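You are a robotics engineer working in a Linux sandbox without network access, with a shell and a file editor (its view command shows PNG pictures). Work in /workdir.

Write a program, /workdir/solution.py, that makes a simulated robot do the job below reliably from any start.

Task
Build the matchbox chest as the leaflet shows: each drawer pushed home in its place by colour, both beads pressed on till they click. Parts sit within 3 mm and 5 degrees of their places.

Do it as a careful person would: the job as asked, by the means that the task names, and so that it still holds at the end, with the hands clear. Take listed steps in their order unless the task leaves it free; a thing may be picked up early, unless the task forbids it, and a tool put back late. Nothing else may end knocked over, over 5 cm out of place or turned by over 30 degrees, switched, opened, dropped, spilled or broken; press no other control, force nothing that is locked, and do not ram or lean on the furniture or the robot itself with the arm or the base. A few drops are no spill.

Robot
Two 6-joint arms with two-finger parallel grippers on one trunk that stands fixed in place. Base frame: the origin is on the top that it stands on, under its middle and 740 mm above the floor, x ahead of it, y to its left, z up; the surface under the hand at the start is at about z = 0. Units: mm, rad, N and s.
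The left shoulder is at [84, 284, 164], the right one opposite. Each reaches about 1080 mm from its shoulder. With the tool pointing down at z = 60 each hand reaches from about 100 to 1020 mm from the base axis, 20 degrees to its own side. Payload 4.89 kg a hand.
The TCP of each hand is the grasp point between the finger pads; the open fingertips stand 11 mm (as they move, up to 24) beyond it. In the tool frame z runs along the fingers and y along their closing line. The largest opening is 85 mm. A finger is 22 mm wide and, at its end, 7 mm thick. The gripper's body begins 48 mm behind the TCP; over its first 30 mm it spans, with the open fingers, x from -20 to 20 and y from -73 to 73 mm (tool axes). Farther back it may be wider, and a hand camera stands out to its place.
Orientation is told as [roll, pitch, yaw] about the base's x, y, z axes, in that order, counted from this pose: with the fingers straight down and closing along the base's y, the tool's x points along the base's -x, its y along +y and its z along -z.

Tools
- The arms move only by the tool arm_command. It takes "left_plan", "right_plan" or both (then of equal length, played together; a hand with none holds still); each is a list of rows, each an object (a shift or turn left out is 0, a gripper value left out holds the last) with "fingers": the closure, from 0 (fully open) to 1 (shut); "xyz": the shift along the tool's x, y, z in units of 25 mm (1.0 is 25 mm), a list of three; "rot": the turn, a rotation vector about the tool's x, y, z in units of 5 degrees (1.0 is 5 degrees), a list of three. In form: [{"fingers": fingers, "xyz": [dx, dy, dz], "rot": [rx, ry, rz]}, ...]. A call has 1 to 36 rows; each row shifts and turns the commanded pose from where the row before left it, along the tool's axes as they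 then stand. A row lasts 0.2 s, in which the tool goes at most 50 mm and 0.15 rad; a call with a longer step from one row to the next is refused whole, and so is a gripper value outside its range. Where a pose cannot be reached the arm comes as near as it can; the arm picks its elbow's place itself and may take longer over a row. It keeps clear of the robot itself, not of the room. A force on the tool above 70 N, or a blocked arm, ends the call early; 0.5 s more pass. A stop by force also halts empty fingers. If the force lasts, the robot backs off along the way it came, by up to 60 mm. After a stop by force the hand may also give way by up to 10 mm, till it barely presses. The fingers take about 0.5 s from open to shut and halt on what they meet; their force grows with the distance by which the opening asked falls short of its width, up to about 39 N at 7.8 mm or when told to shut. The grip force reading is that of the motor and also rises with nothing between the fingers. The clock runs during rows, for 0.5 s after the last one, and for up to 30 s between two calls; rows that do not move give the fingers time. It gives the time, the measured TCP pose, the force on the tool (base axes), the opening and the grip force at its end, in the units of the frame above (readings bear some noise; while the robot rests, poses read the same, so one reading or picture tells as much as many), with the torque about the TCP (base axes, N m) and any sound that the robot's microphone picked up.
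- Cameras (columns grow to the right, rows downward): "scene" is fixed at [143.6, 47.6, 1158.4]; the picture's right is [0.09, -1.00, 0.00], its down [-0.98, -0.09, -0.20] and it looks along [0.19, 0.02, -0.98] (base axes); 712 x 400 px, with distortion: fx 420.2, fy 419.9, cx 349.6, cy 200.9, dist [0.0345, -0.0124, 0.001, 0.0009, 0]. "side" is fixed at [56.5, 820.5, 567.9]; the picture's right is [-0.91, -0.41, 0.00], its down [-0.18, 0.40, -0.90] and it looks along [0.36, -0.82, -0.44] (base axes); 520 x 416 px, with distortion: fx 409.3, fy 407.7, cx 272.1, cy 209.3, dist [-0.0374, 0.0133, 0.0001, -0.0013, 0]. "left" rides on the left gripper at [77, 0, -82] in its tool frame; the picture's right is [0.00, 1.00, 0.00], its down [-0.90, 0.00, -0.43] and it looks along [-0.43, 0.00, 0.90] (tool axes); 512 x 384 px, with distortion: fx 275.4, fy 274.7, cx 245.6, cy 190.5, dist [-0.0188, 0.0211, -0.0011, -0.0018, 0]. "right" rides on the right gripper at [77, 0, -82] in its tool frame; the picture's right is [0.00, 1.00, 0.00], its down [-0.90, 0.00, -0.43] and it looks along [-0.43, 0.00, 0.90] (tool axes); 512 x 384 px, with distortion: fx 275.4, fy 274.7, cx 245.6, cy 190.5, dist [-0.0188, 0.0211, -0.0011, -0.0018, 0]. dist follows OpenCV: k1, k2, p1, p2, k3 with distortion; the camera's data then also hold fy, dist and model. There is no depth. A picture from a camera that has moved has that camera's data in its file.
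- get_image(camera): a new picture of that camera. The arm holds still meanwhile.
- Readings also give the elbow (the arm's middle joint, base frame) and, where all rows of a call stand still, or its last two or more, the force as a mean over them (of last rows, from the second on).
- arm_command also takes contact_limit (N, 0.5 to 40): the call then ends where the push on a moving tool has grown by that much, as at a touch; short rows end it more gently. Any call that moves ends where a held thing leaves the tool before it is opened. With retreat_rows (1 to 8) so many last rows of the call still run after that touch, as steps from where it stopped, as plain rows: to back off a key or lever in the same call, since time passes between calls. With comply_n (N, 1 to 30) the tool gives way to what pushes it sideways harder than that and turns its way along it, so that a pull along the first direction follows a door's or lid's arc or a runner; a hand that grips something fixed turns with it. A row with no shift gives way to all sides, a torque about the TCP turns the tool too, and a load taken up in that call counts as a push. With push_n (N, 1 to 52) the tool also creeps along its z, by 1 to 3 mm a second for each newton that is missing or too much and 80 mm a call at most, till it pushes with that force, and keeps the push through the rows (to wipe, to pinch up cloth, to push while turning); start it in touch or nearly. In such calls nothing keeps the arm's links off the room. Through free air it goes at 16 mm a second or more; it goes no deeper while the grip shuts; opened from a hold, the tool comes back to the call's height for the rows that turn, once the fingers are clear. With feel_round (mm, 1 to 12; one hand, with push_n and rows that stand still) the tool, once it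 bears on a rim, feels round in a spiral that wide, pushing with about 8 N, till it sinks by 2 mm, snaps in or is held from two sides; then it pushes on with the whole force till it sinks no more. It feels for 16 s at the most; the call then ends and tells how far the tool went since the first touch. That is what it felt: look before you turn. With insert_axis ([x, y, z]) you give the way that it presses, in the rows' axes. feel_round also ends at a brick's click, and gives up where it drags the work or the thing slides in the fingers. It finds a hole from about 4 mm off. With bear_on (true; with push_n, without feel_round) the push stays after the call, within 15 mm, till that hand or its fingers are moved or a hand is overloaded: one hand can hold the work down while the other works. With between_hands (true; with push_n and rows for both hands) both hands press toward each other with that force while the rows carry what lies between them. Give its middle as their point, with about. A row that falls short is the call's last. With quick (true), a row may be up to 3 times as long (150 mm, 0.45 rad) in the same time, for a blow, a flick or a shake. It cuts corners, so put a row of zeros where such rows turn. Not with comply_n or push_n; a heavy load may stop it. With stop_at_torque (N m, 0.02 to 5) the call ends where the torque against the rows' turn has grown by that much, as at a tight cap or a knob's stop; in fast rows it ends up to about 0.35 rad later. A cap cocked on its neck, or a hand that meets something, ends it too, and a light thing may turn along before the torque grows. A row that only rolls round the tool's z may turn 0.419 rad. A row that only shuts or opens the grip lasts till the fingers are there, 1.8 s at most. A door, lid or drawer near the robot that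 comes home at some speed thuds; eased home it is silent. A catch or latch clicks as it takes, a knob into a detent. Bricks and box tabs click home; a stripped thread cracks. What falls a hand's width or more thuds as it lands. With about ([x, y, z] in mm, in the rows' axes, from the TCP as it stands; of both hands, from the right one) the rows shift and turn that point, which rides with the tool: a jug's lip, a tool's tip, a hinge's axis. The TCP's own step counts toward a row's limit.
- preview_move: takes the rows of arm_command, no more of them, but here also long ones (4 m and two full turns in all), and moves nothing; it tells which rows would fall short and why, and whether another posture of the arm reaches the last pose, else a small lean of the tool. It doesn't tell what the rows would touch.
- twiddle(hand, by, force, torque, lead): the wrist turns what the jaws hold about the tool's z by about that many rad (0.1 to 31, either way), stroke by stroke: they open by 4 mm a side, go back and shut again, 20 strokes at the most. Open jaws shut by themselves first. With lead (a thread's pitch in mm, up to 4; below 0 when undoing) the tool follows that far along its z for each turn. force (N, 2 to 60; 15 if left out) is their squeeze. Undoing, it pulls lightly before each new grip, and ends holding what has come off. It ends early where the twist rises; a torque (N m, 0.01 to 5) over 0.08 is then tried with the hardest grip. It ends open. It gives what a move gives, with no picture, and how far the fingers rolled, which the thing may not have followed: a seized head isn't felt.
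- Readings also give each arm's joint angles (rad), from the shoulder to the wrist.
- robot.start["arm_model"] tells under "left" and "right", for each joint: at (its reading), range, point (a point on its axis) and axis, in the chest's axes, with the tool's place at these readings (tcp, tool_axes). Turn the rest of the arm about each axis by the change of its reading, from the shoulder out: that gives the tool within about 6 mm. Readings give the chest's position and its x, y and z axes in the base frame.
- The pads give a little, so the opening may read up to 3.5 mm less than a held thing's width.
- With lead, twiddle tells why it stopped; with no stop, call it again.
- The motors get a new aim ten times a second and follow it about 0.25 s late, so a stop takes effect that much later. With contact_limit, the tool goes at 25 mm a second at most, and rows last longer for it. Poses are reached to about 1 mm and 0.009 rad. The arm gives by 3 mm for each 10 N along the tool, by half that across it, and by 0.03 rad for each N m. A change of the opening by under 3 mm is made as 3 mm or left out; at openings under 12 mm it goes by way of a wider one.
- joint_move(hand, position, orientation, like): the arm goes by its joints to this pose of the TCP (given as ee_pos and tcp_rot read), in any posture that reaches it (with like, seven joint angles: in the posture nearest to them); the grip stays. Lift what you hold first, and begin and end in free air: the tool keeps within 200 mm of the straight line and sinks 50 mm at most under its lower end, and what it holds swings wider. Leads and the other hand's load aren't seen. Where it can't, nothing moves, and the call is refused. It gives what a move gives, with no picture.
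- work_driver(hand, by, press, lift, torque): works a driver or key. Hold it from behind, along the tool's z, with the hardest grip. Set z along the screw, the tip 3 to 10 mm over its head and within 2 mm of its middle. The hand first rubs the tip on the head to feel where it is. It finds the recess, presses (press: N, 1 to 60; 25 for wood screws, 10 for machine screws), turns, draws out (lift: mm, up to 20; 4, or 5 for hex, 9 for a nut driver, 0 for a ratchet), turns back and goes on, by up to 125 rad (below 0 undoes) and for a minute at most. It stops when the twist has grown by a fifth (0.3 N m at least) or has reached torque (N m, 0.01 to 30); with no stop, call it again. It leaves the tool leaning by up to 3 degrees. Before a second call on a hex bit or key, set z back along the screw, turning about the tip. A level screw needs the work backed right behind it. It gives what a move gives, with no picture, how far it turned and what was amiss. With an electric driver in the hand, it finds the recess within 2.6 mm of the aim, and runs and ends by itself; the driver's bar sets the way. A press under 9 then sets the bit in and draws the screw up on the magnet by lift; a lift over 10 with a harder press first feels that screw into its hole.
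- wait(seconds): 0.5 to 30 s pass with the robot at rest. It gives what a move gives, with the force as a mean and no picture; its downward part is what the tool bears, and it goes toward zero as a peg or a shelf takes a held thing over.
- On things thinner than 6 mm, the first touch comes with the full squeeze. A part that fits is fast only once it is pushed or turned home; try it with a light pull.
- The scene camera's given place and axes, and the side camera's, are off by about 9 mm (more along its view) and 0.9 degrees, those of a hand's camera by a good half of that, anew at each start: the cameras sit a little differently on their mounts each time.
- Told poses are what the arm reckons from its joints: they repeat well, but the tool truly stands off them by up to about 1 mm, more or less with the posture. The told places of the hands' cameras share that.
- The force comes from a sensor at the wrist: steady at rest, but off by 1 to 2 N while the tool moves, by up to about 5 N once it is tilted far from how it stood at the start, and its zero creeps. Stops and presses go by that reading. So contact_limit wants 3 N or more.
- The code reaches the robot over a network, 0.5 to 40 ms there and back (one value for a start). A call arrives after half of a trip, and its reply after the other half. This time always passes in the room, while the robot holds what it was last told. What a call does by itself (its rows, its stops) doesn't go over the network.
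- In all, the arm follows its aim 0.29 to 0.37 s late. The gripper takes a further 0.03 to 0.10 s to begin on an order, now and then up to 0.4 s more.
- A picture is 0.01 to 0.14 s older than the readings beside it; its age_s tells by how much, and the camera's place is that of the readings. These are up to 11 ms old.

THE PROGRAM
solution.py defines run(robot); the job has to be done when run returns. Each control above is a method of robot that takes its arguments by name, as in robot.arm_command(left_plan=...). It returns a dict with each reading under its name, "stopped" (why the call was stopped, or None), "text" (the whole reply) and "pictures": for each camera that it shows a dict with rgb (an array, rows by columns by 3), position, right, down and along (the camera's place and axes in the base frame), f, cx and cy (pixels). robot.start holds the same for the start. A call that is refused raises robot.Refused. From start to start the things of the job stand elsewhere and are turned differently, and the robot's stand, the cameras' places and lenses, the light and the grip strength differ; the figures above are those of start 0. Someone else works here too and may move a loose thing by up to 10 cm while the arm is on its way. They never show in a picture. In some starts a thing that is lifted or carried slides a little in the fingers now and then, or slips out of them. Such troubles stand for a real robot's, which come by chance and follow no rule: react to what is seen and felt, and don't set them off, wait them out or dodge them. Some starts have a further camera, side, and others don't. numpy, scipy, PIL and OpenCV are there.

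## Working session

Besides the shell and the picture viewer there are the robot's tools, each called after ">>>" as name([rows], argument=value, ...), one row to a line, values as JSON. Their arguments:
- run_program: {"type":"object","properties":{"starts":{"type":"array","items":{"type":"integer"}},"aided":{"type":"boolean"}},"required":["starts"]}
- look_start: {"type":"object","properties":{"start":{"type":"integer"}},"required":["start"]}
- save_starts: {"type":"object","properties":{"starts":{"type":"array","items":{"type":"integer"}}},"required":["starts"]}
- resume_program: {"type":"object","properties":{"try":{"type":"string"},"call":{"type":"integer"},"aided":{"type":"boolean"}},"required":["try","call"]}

Start 0 reads:
time_s: 0.0
left_ee_pos: [627.8, 385.5, 273.1]
left_tcp_rot: [0.0, -0.002, 0.0]
left_ft_force: [0.0, 0.0, 0.0]
left_ft_torque: [0.0, 0.0, 0.0]
left_opening: 85.2
left_finger_force: 0.1
left_joint angles: [-0.176, 0.157, 0.0, 1.59, 1.749, 1.571, -0.176]
left_elbow: [127.0, 425.0, 584.1]
right_ee_pos: [575.7, -224.9, 298.3]
right_tcp_rot: [0.0, 0.0, 0.0]
right_ft_force: [0.0, 0.0, 0.0]
right_ft_torque: [0.0, 0.0, 0.0]
right_opening: 85.2
right_finger_force: 0.1
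right_joint angles: [0.117, 0.108, 0.0, 1.581, 1.688, 1.571, 0.117]
right_elbow: [104.8, -407.9, 587.0]
chest position: [-0.1, 0.1, 164.1]
chest axes: [[1.0, 0.0, 0.0], [0.0, 1.0, 0.0], [0.0, 0.0, 1.0]]
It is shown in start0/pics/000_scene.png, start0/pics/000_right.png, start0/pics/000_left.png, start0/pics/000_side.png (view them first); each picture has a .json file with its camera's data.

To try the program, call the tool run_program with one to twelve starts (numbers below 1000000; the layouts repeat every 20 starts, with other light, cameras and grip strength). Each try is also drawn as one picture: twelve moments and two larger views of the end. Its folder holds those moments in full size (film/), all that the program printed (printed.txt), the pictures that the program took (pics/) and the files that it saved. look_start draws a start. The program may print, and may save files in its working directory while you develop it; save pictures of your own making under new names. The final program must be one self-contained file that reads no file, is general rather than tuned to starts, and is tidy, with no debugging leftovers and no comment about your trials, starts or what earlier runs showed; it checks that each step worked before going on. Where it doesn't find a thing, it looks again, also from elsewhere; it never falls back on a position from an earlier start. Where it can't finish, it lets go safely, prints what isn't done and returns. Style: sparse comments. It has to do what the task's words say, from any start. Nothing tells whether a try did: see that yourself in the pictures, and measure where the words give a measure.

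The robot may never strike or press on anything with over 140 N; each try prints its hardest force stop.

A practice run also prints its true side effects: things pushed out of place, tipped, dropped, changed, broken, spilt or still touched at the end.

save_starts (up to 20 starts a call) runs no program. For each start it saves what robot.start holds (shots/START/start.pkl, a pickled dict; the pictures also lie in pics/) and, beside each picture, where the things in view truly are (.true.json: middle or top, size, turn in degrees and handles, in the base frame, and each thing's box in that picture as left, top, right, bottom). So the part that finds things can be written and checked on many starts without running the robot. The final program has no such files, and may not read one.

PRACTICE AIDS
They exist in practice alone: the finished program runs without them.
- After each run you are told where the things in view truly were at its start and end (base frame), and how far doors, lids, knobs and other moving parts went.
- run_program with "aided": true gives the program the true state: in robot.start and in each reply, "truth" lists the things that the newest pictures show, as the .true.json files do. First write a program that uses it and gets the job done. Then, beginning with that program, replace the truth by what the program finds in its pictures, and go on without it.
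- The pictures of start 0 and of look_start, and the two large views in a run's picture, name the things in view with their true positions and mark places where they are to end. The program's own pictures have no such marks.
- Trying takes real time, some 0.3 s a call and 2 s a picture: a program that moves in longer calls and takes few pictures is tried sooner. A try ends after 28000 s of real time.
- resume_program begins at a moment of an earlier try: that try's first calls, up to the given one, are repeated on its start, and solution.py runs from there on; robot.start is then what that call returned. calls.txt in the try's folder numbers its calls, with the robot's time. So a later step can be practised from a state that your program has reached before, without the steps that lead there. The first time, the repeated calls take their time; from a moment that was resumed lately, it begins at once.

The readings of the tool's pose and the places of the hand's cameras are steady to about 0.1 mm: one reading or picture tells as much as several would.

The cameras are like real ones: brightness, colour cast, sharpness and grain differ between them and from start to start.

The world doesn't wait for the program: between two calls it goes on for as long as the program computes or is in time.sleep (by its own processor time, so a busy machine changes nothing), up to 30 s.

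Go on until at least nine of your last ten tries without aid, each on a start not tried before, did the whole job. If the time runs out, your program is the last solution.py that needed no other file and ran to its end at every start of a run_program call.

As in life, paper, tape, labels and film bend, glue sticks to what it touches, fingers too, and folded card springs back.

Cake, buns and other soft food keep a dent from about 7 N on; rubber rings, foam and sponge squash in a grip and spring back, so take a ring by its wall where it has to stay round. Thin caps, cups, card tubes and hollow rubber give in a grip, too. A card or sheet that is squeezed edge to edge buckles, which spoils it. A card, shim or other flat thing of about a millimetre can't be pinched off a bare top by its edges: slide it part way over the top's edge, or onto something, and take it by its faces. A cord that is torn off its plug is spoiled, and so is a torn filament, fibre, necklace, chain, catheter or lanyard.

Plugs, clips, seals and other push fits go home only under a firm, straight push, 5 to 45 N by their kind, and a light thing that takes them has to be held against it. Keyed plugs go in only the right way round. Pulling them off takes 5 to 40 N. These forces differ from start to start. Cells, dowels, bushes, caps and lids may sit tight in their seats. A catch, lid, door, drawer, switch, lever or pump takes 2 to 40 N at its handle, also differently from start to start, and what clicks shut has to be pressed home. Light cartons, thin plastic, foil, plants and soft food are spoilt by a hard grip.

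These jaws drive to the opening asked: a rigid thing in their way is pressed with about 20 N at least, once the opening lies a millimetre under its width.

```bash
cd /workdir; ls -laR . | head -60; cat start0/pics/*.json | head -150; nproc; free -g; python3 -V; pip list 2>/dev/null
```

```text
.:
total 16
drwxr-xr-x  4 agent agent 4096 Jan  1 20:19 .
drwxr-xr-x 22 root  root  4096 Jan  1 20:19 ..
drwxr-xr-x  2 agent agent 4096 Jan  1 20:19 pics
drwxr-xr-x  3 agent agent 4096 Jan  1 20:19 start0

./pics:
total 8
drwxr-xr-x 2 agent agent 4096 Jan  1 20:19 .
drwxr-xr-x 4 agent agent 4096 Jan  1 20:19 ..

./start0:
total 12
drwxr-xr-x 3 agent agent 4096 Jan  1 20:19 .
drwxr-xr-x 4 agent agent 4096 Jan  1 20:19 ..
drwxr-xr-x 2 agent agent 4096 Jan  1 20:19 pics

./start0/pics:
total 1356
drwxr-xr-x 2 agent agent   4096 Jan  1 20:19 .
drwxr-xr-x 3 agent agent   4096 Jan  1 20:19 ..
-rw-r--r-- 1 agent agent    274 Jan  1  1970 000_left.json
-rw-r--r-- 1 agent agent 280044 Jan  1  1970 000_left.png
-rw-r--r-- 1 agent agent    274 Jan  1  1970 000_right.json
-rw-r--r-- 1 agent agent 311960 Jan  1  1970 000_right.png
-rw-r--r-- 1 agent agent    271 Jan  1  1970 000_scene.json
-rw-r--r-- 1 agent agent 407485 Jan  1  1970 000_scene.png
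-rw-r--r-- 1 agent agent    274 Jan  1  1970 000_side.json
-rw-r--r-- 1 agent agent 356166 Jan  1  1970 000_side.png
{"position": [550.1, 385.8, 353.4], "right": [-0.0003, 1.0, -0.0009], "down": [0.9024, 0.0007, 0.4309], "along": [0.4309, -0.0007, -0.9024], "f": 275.4, "cx": 245.6, "cy": 190.5, "fy": 274.7, "dist": [-0.0188, 0.0211, -0.0011, -0.0018, 0], "model": "radial", "age_s": 0.034}{"position": [499.1, -225.8, 378.9], "right": [-0.0005, 1.0, -0.0013], "down": [0.9029, 0.001, 0.4298], "along": [0.4298, -0.0008, -0.9029], "f": 275.4, "cx": 245.6, "cy": 190.5, "fy": 274.7, "dist": [-0.0188, 0.0211, -0.0011, -0.0018, 0], "model": "radial", "age_s": 0.034}{"position": [143.6, 47.6, 1158.4], "right": [0.0876, -0.9962, 0.0], "down": [-0.977, -0.0859, -0.1954], "along": [0.1947, 0.0171, -0.9807], "f": 420.2, "cx": 349.6, "cy": 200.9, "fy": 419.9, "dist": [0.0345, -0.0124, 0.001, 0.0009, 0], "model": "radial", "age_s": 0.093}{"position": [56.5, 820.5, 567.9], "right": [-0.9136, -0.4066, 0.0], "down": [-0.1794, 0.4031, -0.8974], "along": [0.3649, -0.8198, -0.4413], "f": 409.3, "cx": 272.1, "cy": 209.3, "fy": 407.7, "dist": [-0.0374, 0.0133, 0.0001, -0.0013, 0], "model": "radial", "age_s": 0.116}2
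               total        used        free      shared  buff/cache   available
Mem:               3           0           3           0           0           3
Swap:              0           0           0
Python 3.13.15
```

View /workdir/start0/pics/000_scene.png

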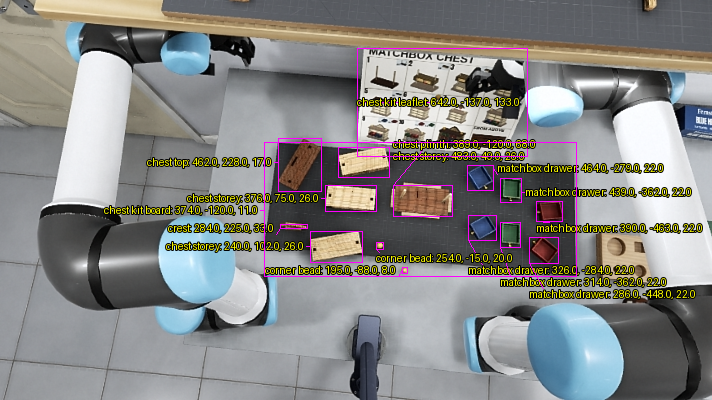

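View /workdir/start0/pics/000_right.png

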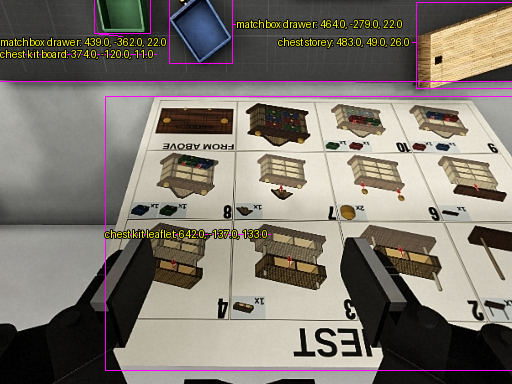

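View /workdir/start0/pics/000_left.png

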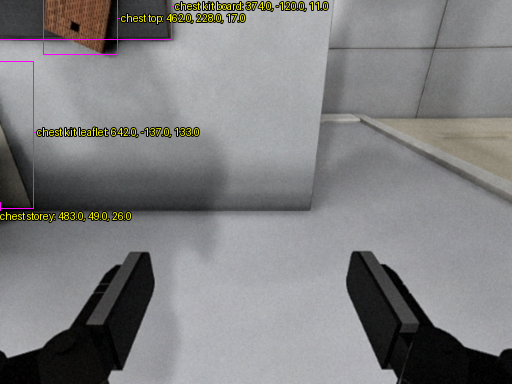

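View /workdir/start0/pics/000_side.png

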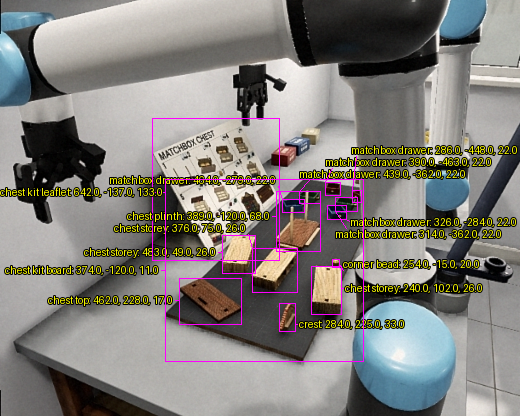

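>>> save_starts(starts=[0,1,2,3,4,5,6,7,8,9,10,11,12,13,14,15,16,17,18,19])

```text
shots/0: start.pkl, pics/000_scene.true.json, pics/000_right.true.json, pics/000_left.true.json, pics/000_side.true.json
shots/1: start.pkl, pics/000_scene.true.json, pics/000_right.true.json, pics/000_left.true.json, pics/000_side.true.json
shots/2: start.pkl, pics/000_scene.true.json, pics/000_right.true.json, pics/000_left.true.json, pics/000_side.true.json
shots/3: start.pkl, pics/000_scene.true.json, pics/000_right.true.json, pics/000_left.true.json, pics/000_side.true.json
shots/4: start.pkl, pics/000_scene.true.json, pics/000_right.true.json, pics/000_left.true.json, pics/000_side.true.json
shots/5: start.pkl, pics/000_scene.true.json, pics/000_right.true.json, pics/000_left.true.json, pics/000_side.true.json
shots/6: start.pkl, pics/000_scene.true.json, pics/000_right.true.json, pics/000_left.true.json, pics/000_side.true.json
shots/7: start.pkl, pics/000_scene.true.json, pics/000_right.true.json, pics/000_left.true.json, pics/000_side.true.json
shots/8: start.pkl, pics/000_scene.true.json, pics/000_right.true.json, pics/000_left.true.json, pics/000_side.true.json
shots/9: start.pkl, pics/000_scene.true.json, pics/000_right.true.json, pics/000_left.true.json, pics/000_side.true.json
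shots/10: start.pkl, pics/000_scene.true.json, pics/000_right.true.json, pics/000_left.true.json, pics/000_side.true.json
shots/11: start.pkl, pics/000_scene.true.json, pics/000_right.true.json, pics/000_left.true.json, pics/000_side.true.json
shots/12: start.pkl, pics/000_scene.true.json, pics/000_right.true.json, pics/000_left.true.json, pics/000_side.true.json
shots/13: start.pkl, pics/000_scene.true.json, pics/000_right.true.json, pics/000_left.true.json, pics/000_side.true.json
shots/14: start.pkl, pics/000_scene.true.json, pics/000_right.true.json, pics/000_left.true.json, pics/000_side.true.json
shots/15: start.pkl, pics/000_scene.true.json, pics/000_right.true.json, pics/000_left.true.json, pics/000_side.true.json
shots/16: start.pkl, pics/000_scene.true.json, pics/000_right.true.json, pics/000_left.true.json, pics/000_side.true.json
shots/17: start.pkl, pics/000_scene.true.json, pics/000_right.true.json, pics/000_left.true.json, pics/000_side.true.json
shots/18: start.pkl, pics/000_scene.true.json, pics/000_right.true.json, pics/000_left.true.json, pics/000_side.true.json
shots/19: start.pkl, pics/000_scene.true.json, pics/000_right.true.json, pics/000_left.true.json, pics/000_side.true.json
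```

```bash
cd /workdir; python3 -c "
import numpy, scipy, cv2, PIL
print(numpy.__version__, scipy.__version__, cv2.__version__, PIL.__version__)"; which gcc g++ cc; python3 -c "import matplotlib" ; python3 -c "import torch"; python3 -c "import sklearn"
```

```text
2.3.5 1.16.1 4.12.0 12.3.0which: no gcc in (/usr/local/sbin:/usr/local/bin:/usr/sbin:/usr/bin:/sbin:/bin)
which: no g++ in (/usr/local/sbin:/usr/local/bin:/usr/sbin:/usr/bin:/sbin:/bin)
which: no cc in (/usr/local/sbin:/usr/local/bin:/usr/sbin:/usr/bin:/sbin:/bin)
Traceback (most recent call last):
  File "<string>", line 1, in <module>
    import matplotlib
ModuleNotFoundError: No module named 'matplotlib'
Traceback (most recent call last):
  File "<string>", line 1, in <module>
    import torch
ModuleNotFoundError: No module named 'torch'
Traceback (most recent call last):
  File "<string>", line 1, in <module>
    import sklearn
ModuleNotFoundError: No module named 'sklearn'
```

```bash
cd /workdir; ls shots/0 shots/0/pics; cat shots/0/pics/000_scene.true.json; python3 -c "
import pickle
s=pickle.load(open('shots/0/start.pkl','rb'))
for k,v in s.items():
    if k=='pictures':
        for c,p in v.items(): print(c,{kk:(vv.shape if kk=='rgb' else vv) for kk,vv in p.items()})
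    else: print(k,repr(v))
"
```

```text
shots/0:
pics
start.pkl

shots/0/pics:
000_left.json
000_left.png
000_left.true.json
000_right.json
000_right.png
000_right.true.json
000_scene.json
000_scene.png
000_scene.true.json
000_side.json
000_side.png
000_side.true.json
{"time_s": 0.0, "things": [{"name": "chest storey", "centre": [483.0, 49.0, 26.0], "size": [132.0, 58.0, 27.0], "yaw": 107.0, "tilt": 0, "foot_top_z": [12.0, 39.0], "box": [338, 147, 389, 177]}, {"name": "matchbox drawer", "centre": [464.0, -279.0, 22.0], "size": [46.0, 64.0, 20.0], "yaw": -56.0, "tilt": 0, "foot_top_z": [12.0, 32.0], "box": [467, 165, 493, 190]}, {"name": "matchbox drawer", "centre": [439.0, -362.0, 22.0], "size": [46.0, 64.0, 20.0], "yaw": -90.0, "tilt": 0, "foot_top_z": [12.0, 32.0], "box": [500, 178, 521, 202]}, {"name": "chest storey", "centre": [376.0, 75.0, 26.0], "size": [132.0, 58.0, 27.0], "yaw": -90.0, "tilt": 0, "foot_top_z": [12.0, 39.0], "box": [325, 185, 376, 211]}, {"name": "matchbox drawer", "centre": [390.0, -463.0, 22.0], "size": [46.0, 64.0, 20.0], "yaw": -170.0, "tilt": 0, "foot_top_z": [12.0, 32.0], "box": [536, 201, 562, 221]}, {"name": "matchbox drawer", "centre": [326.0, -284.0, 22.0], "size": [46.0, 64.0, 20.0], "yaw": -147.0, "tilt": 0, "foot_top_z": [12.0, 32.0], "box": [468, 215, 496, 240]}, {"name": "chest storey", "centre": [240.0, 102.0, 26.0], "size": [132.0, 58.0, 27.0], "yaw": -75.0, "tilt": 0, "foot_top_z": [12.0, 39.0], "box": [310, 231, 362, 262]}, {"name": "matchbox drawer", "centre": [314.0, -362.0, 22.0], "size": [46.0, 64.0, 20.0], "yaw": -90.0, "tilt": 0, "foot_top_z": [12.0, 32.0], "box": [500, 222, 520, 247]}, {"name": "matchbox drawer", "centre": [286.0, -448.0, 22.0], "size": [46.0, 64.0, 20.0], "yaw": 144.0, "tilt": 0, "foot_top_z": [12.0, 32.0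], "box": [529, 237, 558, 263]}, {"name": "chest top", "centre": [462.0, 228.0, 17.0], "size": [144.0, 59.0, 9.0], "yaw": -23.0, "tilt": 0, "foot_top_z": [12.0, 21.0], "box": [278, 138, 321, 191]}, {"name": "crest", "centre": [284.0, 225.0, 33.0], "size": [72.0, 5.0, 40.0], "yaw": -90.0, "tilt": 0, "foot_top_z": [13.0, 53.0], "box": [280, 224, 307, 228]}, {"name": "corner bead", "centre": [254.0, -15.0, 20.0], "size": [16.0, 16.0, 16.0], "yaw": -165.0, "tilt": 0, "foot_top_z": [12.0, 28.0], "box": [376, 242, 383, 249]}, {"name": "corner bead", "centre": [195.0, -88.0, 8.0], "size": [16.0, 16.0, 16.0], "yaw": -40.0, "tilt": 0, "foot_top_z": [0.0, 16.0], "box": [402, 267, 407, 273]}, {"name": "chest kit leaflet", "centre": [642.0, -137.0, 133.0], "size": [420.0, 193.0, 265.0], "yaw": -91.0, "tilt": 0, "foot_top_z": [0.0, 265.0], "box": [357, 48, 527, 156]}, {"name": "chest plinth", "centre": [389.0, -120.0, 68.0], "size": [148.0, 74.0, 112.0], "yaw": -90.0, "tilt": 0, "foot_top_z": [12.0, 124.0], "box": [393, 185, 452, 216]}, {"name": "chest kit board", "centre": [374.0, -120.0, 11.0], "size": [840.0, 300.0, 21.0], "yaw": -90.0, "tilt": 0, "foot_top_z": [0.0, 21.0], "box": [264, 142, 576, 276]}]}stopped None
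text 'time_s: 0.0\nleft_ee_pos: [627.8, 385.5, 273.1]\nleft_tcp_rot: [0.0, -0.002, 0.0]\nleft_ft_force: [0.0, 0.0, 0.0]\nleft_ft_torque: [0.0, 0.0, 0.0]\nleft_opening: 85.2\nleft_finger_force: 0.1\nleft_joint angles: [-0.176, 0.157, 0.0, 1.59, 1.749, 1.571, -0.176]\nleft_elbow: [127.0, 425.0, 584.1]\nright_ee_pos: [575.7, -224.9, 298.3]\nright_tcp_rot: [0.0, 0.0, 0.0]\nright_ft_force: [0.0, 0.0, 0.0]\nright_ft_torque: [0.0, 0.0, 0.0]\nright_opening: 85.2\nright_finger_force: 0.1\nright_joint angles: [0.117, 0.108, 0.0, 1.581, 1.688, 1.571, 0.117]\nright_elbow: [104.8, -407.9, 587.0]\nchest position: [-0.1, 0.1, 164.1]\nchest axes: [[1.0, 0.0, 0.0], [0.0, 1.0, 0.0], [0.0, 0.0, 1.0]]'
time_s 0.0
left_ee_pos [627.8, 385.5, 273.1]
left_tcp_rot [0.0, -0.002, 0.0]
left_ft_force [0.0, 0.0, 0.0]
left_ft_torque [0.0, 0.0, 0.0]
left_opening 85.2
left_finger_force 0.1
left_joint angles [-0.176, 0.157, 0.0, 1.59, 1.749, 1.571, -0.176]
left_elbow [127.0, 425.0, 584.1]
right_ee_pos [575.7, -224.9, 298.3]
right_tcp_rot [0.0, 0.0, 0.0]
right_ft_force [0.0, 0.0, 0.0]
right_ft_torque [0.0, 0.0, 0.0]
right_opening 85.2
right_finger_force 0.1
right_joint angles [0.117, 0.108, 0.0, 1.581, 1.688, 1.571, 0.117]
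right_elbow [104.8, -407.9, 587.0]
chest position [-0.1, 0.1, 164.1]
chest axes [[1.0, 0.0, 0.0], [0.0, 1.0, 0.0], [0.0, 0.0, 1.0]]
scene {'position': array([ 143.6,   47.6, 1158.4]), 'right': array([ 0.0876, -0.9962,  0.    ]), 'down': array([-0.977 , -0.0859, -0.1954]), 'along': array([ 0.1947,  0.0171, -0.9807]), 'f': 420.2, 'cx': 349.6, 'cy': 200.9, 'fy': 419.9, 'dist': array([ 0.0345, -0.0124,  0.001 ,  0.0009,  0.    ]), 'model': 'radial', 'age_s': 0.093, 'rgb': (400, 712, 3)}
right {'position': array([ 499.1, -225.8,  378.9]), 'right': array([-5.0e-04,  1.0e+00, -1.3e-03]), 'down': array([0.9029, 0.001 , 0.4298]), 'along': array([ 4.298e-01, -8.000e-04, -9.029e-01]), 'f': 275.4, 'cx': 245.6, 'cy': 190.5, 'fy': 274.7, 'dist': array([-0.0188,  0.0211, -0.0011, -0.0018,  0.    ]), 'model': 'radial', 'age_s': 0.034, 'rgb': (384, 512, 3)}
left {'position': array([550.1, 385.8, 353.4]), 'right': array([-3.e-04,  1.e+00, -9.e-04]), 'down': array([9.024e-01, 7.000e-04, 4.309e-01]), 'along': array([ 4.309e-01, -7.000e-04, -9.024e-01]), 'f': 275.4, 'cx': 245.6, 'cy': 190.5, 'fy': 274.7, 'dist': array([-0.0188,  0.0211, -0.0011, -0.0018,  0.    ]), 'model': 'radial', 'age_s': 0.034, 'rgb': (384, 512, 3)}
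side {'position': array([ 56.5, 820.5, 567.9]), 'right': array([-0.9136, -0.4066,  0.    ]), 'down': array([-0.1794,  0.4031, -0.8974]), 'along': array([ 0.3649, -0.8198, -0.4413]), 'f': 409.3, 'cx': 272.1, 'cy': 209.3, 'fy': 407.7, 'dist': array([-0.0374,  0.0133,  0.0001, -0.0013,  0.    ]), 'model': 'radial', 'age_s': 0.116, 'rgb': (416, 520, 3)}
arm_model {'left': {'at': [-0.17698, 0.15743, 0.0, 1.58947, 1.74795, 1.57097, -0.17715], 'range': [[-2.96706, 2.96706], [-1.65806, 1.95477], [0.0, 0.0], [0.03491, 2.86234], [-1.15192, 4.76475], [-2.96706, 2.96706], [-3.05433, 3.05433]], 'point': [[60.0, 420.0, 0.0], [84.3, 284.2, 0.0], [84.3, 284.2, 0.0], [126.8, 424.8, 419.8], [506.7, 492.8, 351.1], [529.1, 367.8, 351.1], [627.6, 385.4, 251.2]], 'axis': [[0.0, 0.0, -1.0], [-0.1761, 0.9844, 0.0], [0.0, 0.0, 0.0], [-0.1761, 0.9844, 0.0], [0.1761, -0.9844, 0.0], [0.9844, 0.1761, 0.001], [-0.001, -0.0003, 1.0]], 'slides': [False, False, False, False, False, False, False], 'tcp': [627.8, 385.5, 109.1], 'tool_axes': [[-1.0, 0.0001, -0.001], [0.0001, 1.0, 0.0003], [0.001, 0.0003, -1.0]]}, 'right': {'at': [0.11641, 0.10751, 0.0, 1.58092, 1.68843, 1.5708, 0.11606], 'range': [[-2.96706, 2.96706], [-1.65806, 1.95477], [0.0, 0.0], [0.03491, 2.86234], [-1.15192, 4.76475], [-2.96706, 2.96706], [-3.05433, 3.05433]], 'point': [[60.0, -420.0, 0.0], [44.0, -282.9, 0.0], [44.0, -282.9, 0.0], [104.5, -407.7, 422.6], [491.2, -362.5, 376.5], [476.4, -236.4, 376.5], [575.7, -224.8, 276.5]], 'axis': [[0.0, 0.0, 1.0], [-0.1161, 0.9932, 0.0], [0.0, 0.0, 0.0], [-0.1161, 0.9932, 0.0], [0.1161, -0.9932, 0.0], [-0.9932, -0.1161, 0.0001], [-0.0001, 0.0, -1.0]], 'slides': [False, False, False, False, False, False, False], 'tcp': [575.7, -224.8, 134.5], 'tool_axes': [[-1.0, -0.0003, 0.0001], [-0.0003, 1.0,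 0.0], [-0.0001, 0.0, -1.0]]}}
```

```bash
cd /workdir; mkdir -p v; python3 -c "
import cv2,numpy as np
for g in range(5):
    ims=[cv2.imread(f'shots/{i}/pics/000_scene.png') for i in range(g*4,g*4+4)]
    print([i.shape for i in ims])
    H=max(i.shape[0] for i in ims);W=max(i.shape[1] for i in ims)
    ims=[cv2.copyMakeBorder(i,0,H-i.shape[0],0,W-i.shape[1],0) for i in ims]
    cv2.imwrite(f'v/sc{g}.png',np.vstack([np.hstack(ims[:2]),np.hstack(ims[2:])]))
im=cv2.imread('shots/0/pics/000_right.png'); cv2.imwrite('v/a.png',cv2.resize(cv2.rotate(im,cv2.ROTATE_180),None,fx=3,fy=3,interpolation=cv2.INTER_CUBIC))
"
```

```text
[(400, 712, 3), (400, 712, 3), (400, 712, 3), (400, 712, 3)]
[(400, 712, 3), (400, 712, 3), (400, 712, 3), (400, 712, 3)]
[(400, 712, 3), (400, 712, 3), (400, 712, 3), (400, 712, 3)]
[(400, 712, 3), (400, 712, 3), (400, 712, 3), (400, 712, 3)]
[(400, 712, 3), (400, 712, 3), (400, 712, 3), (400, 712, 3)]
```

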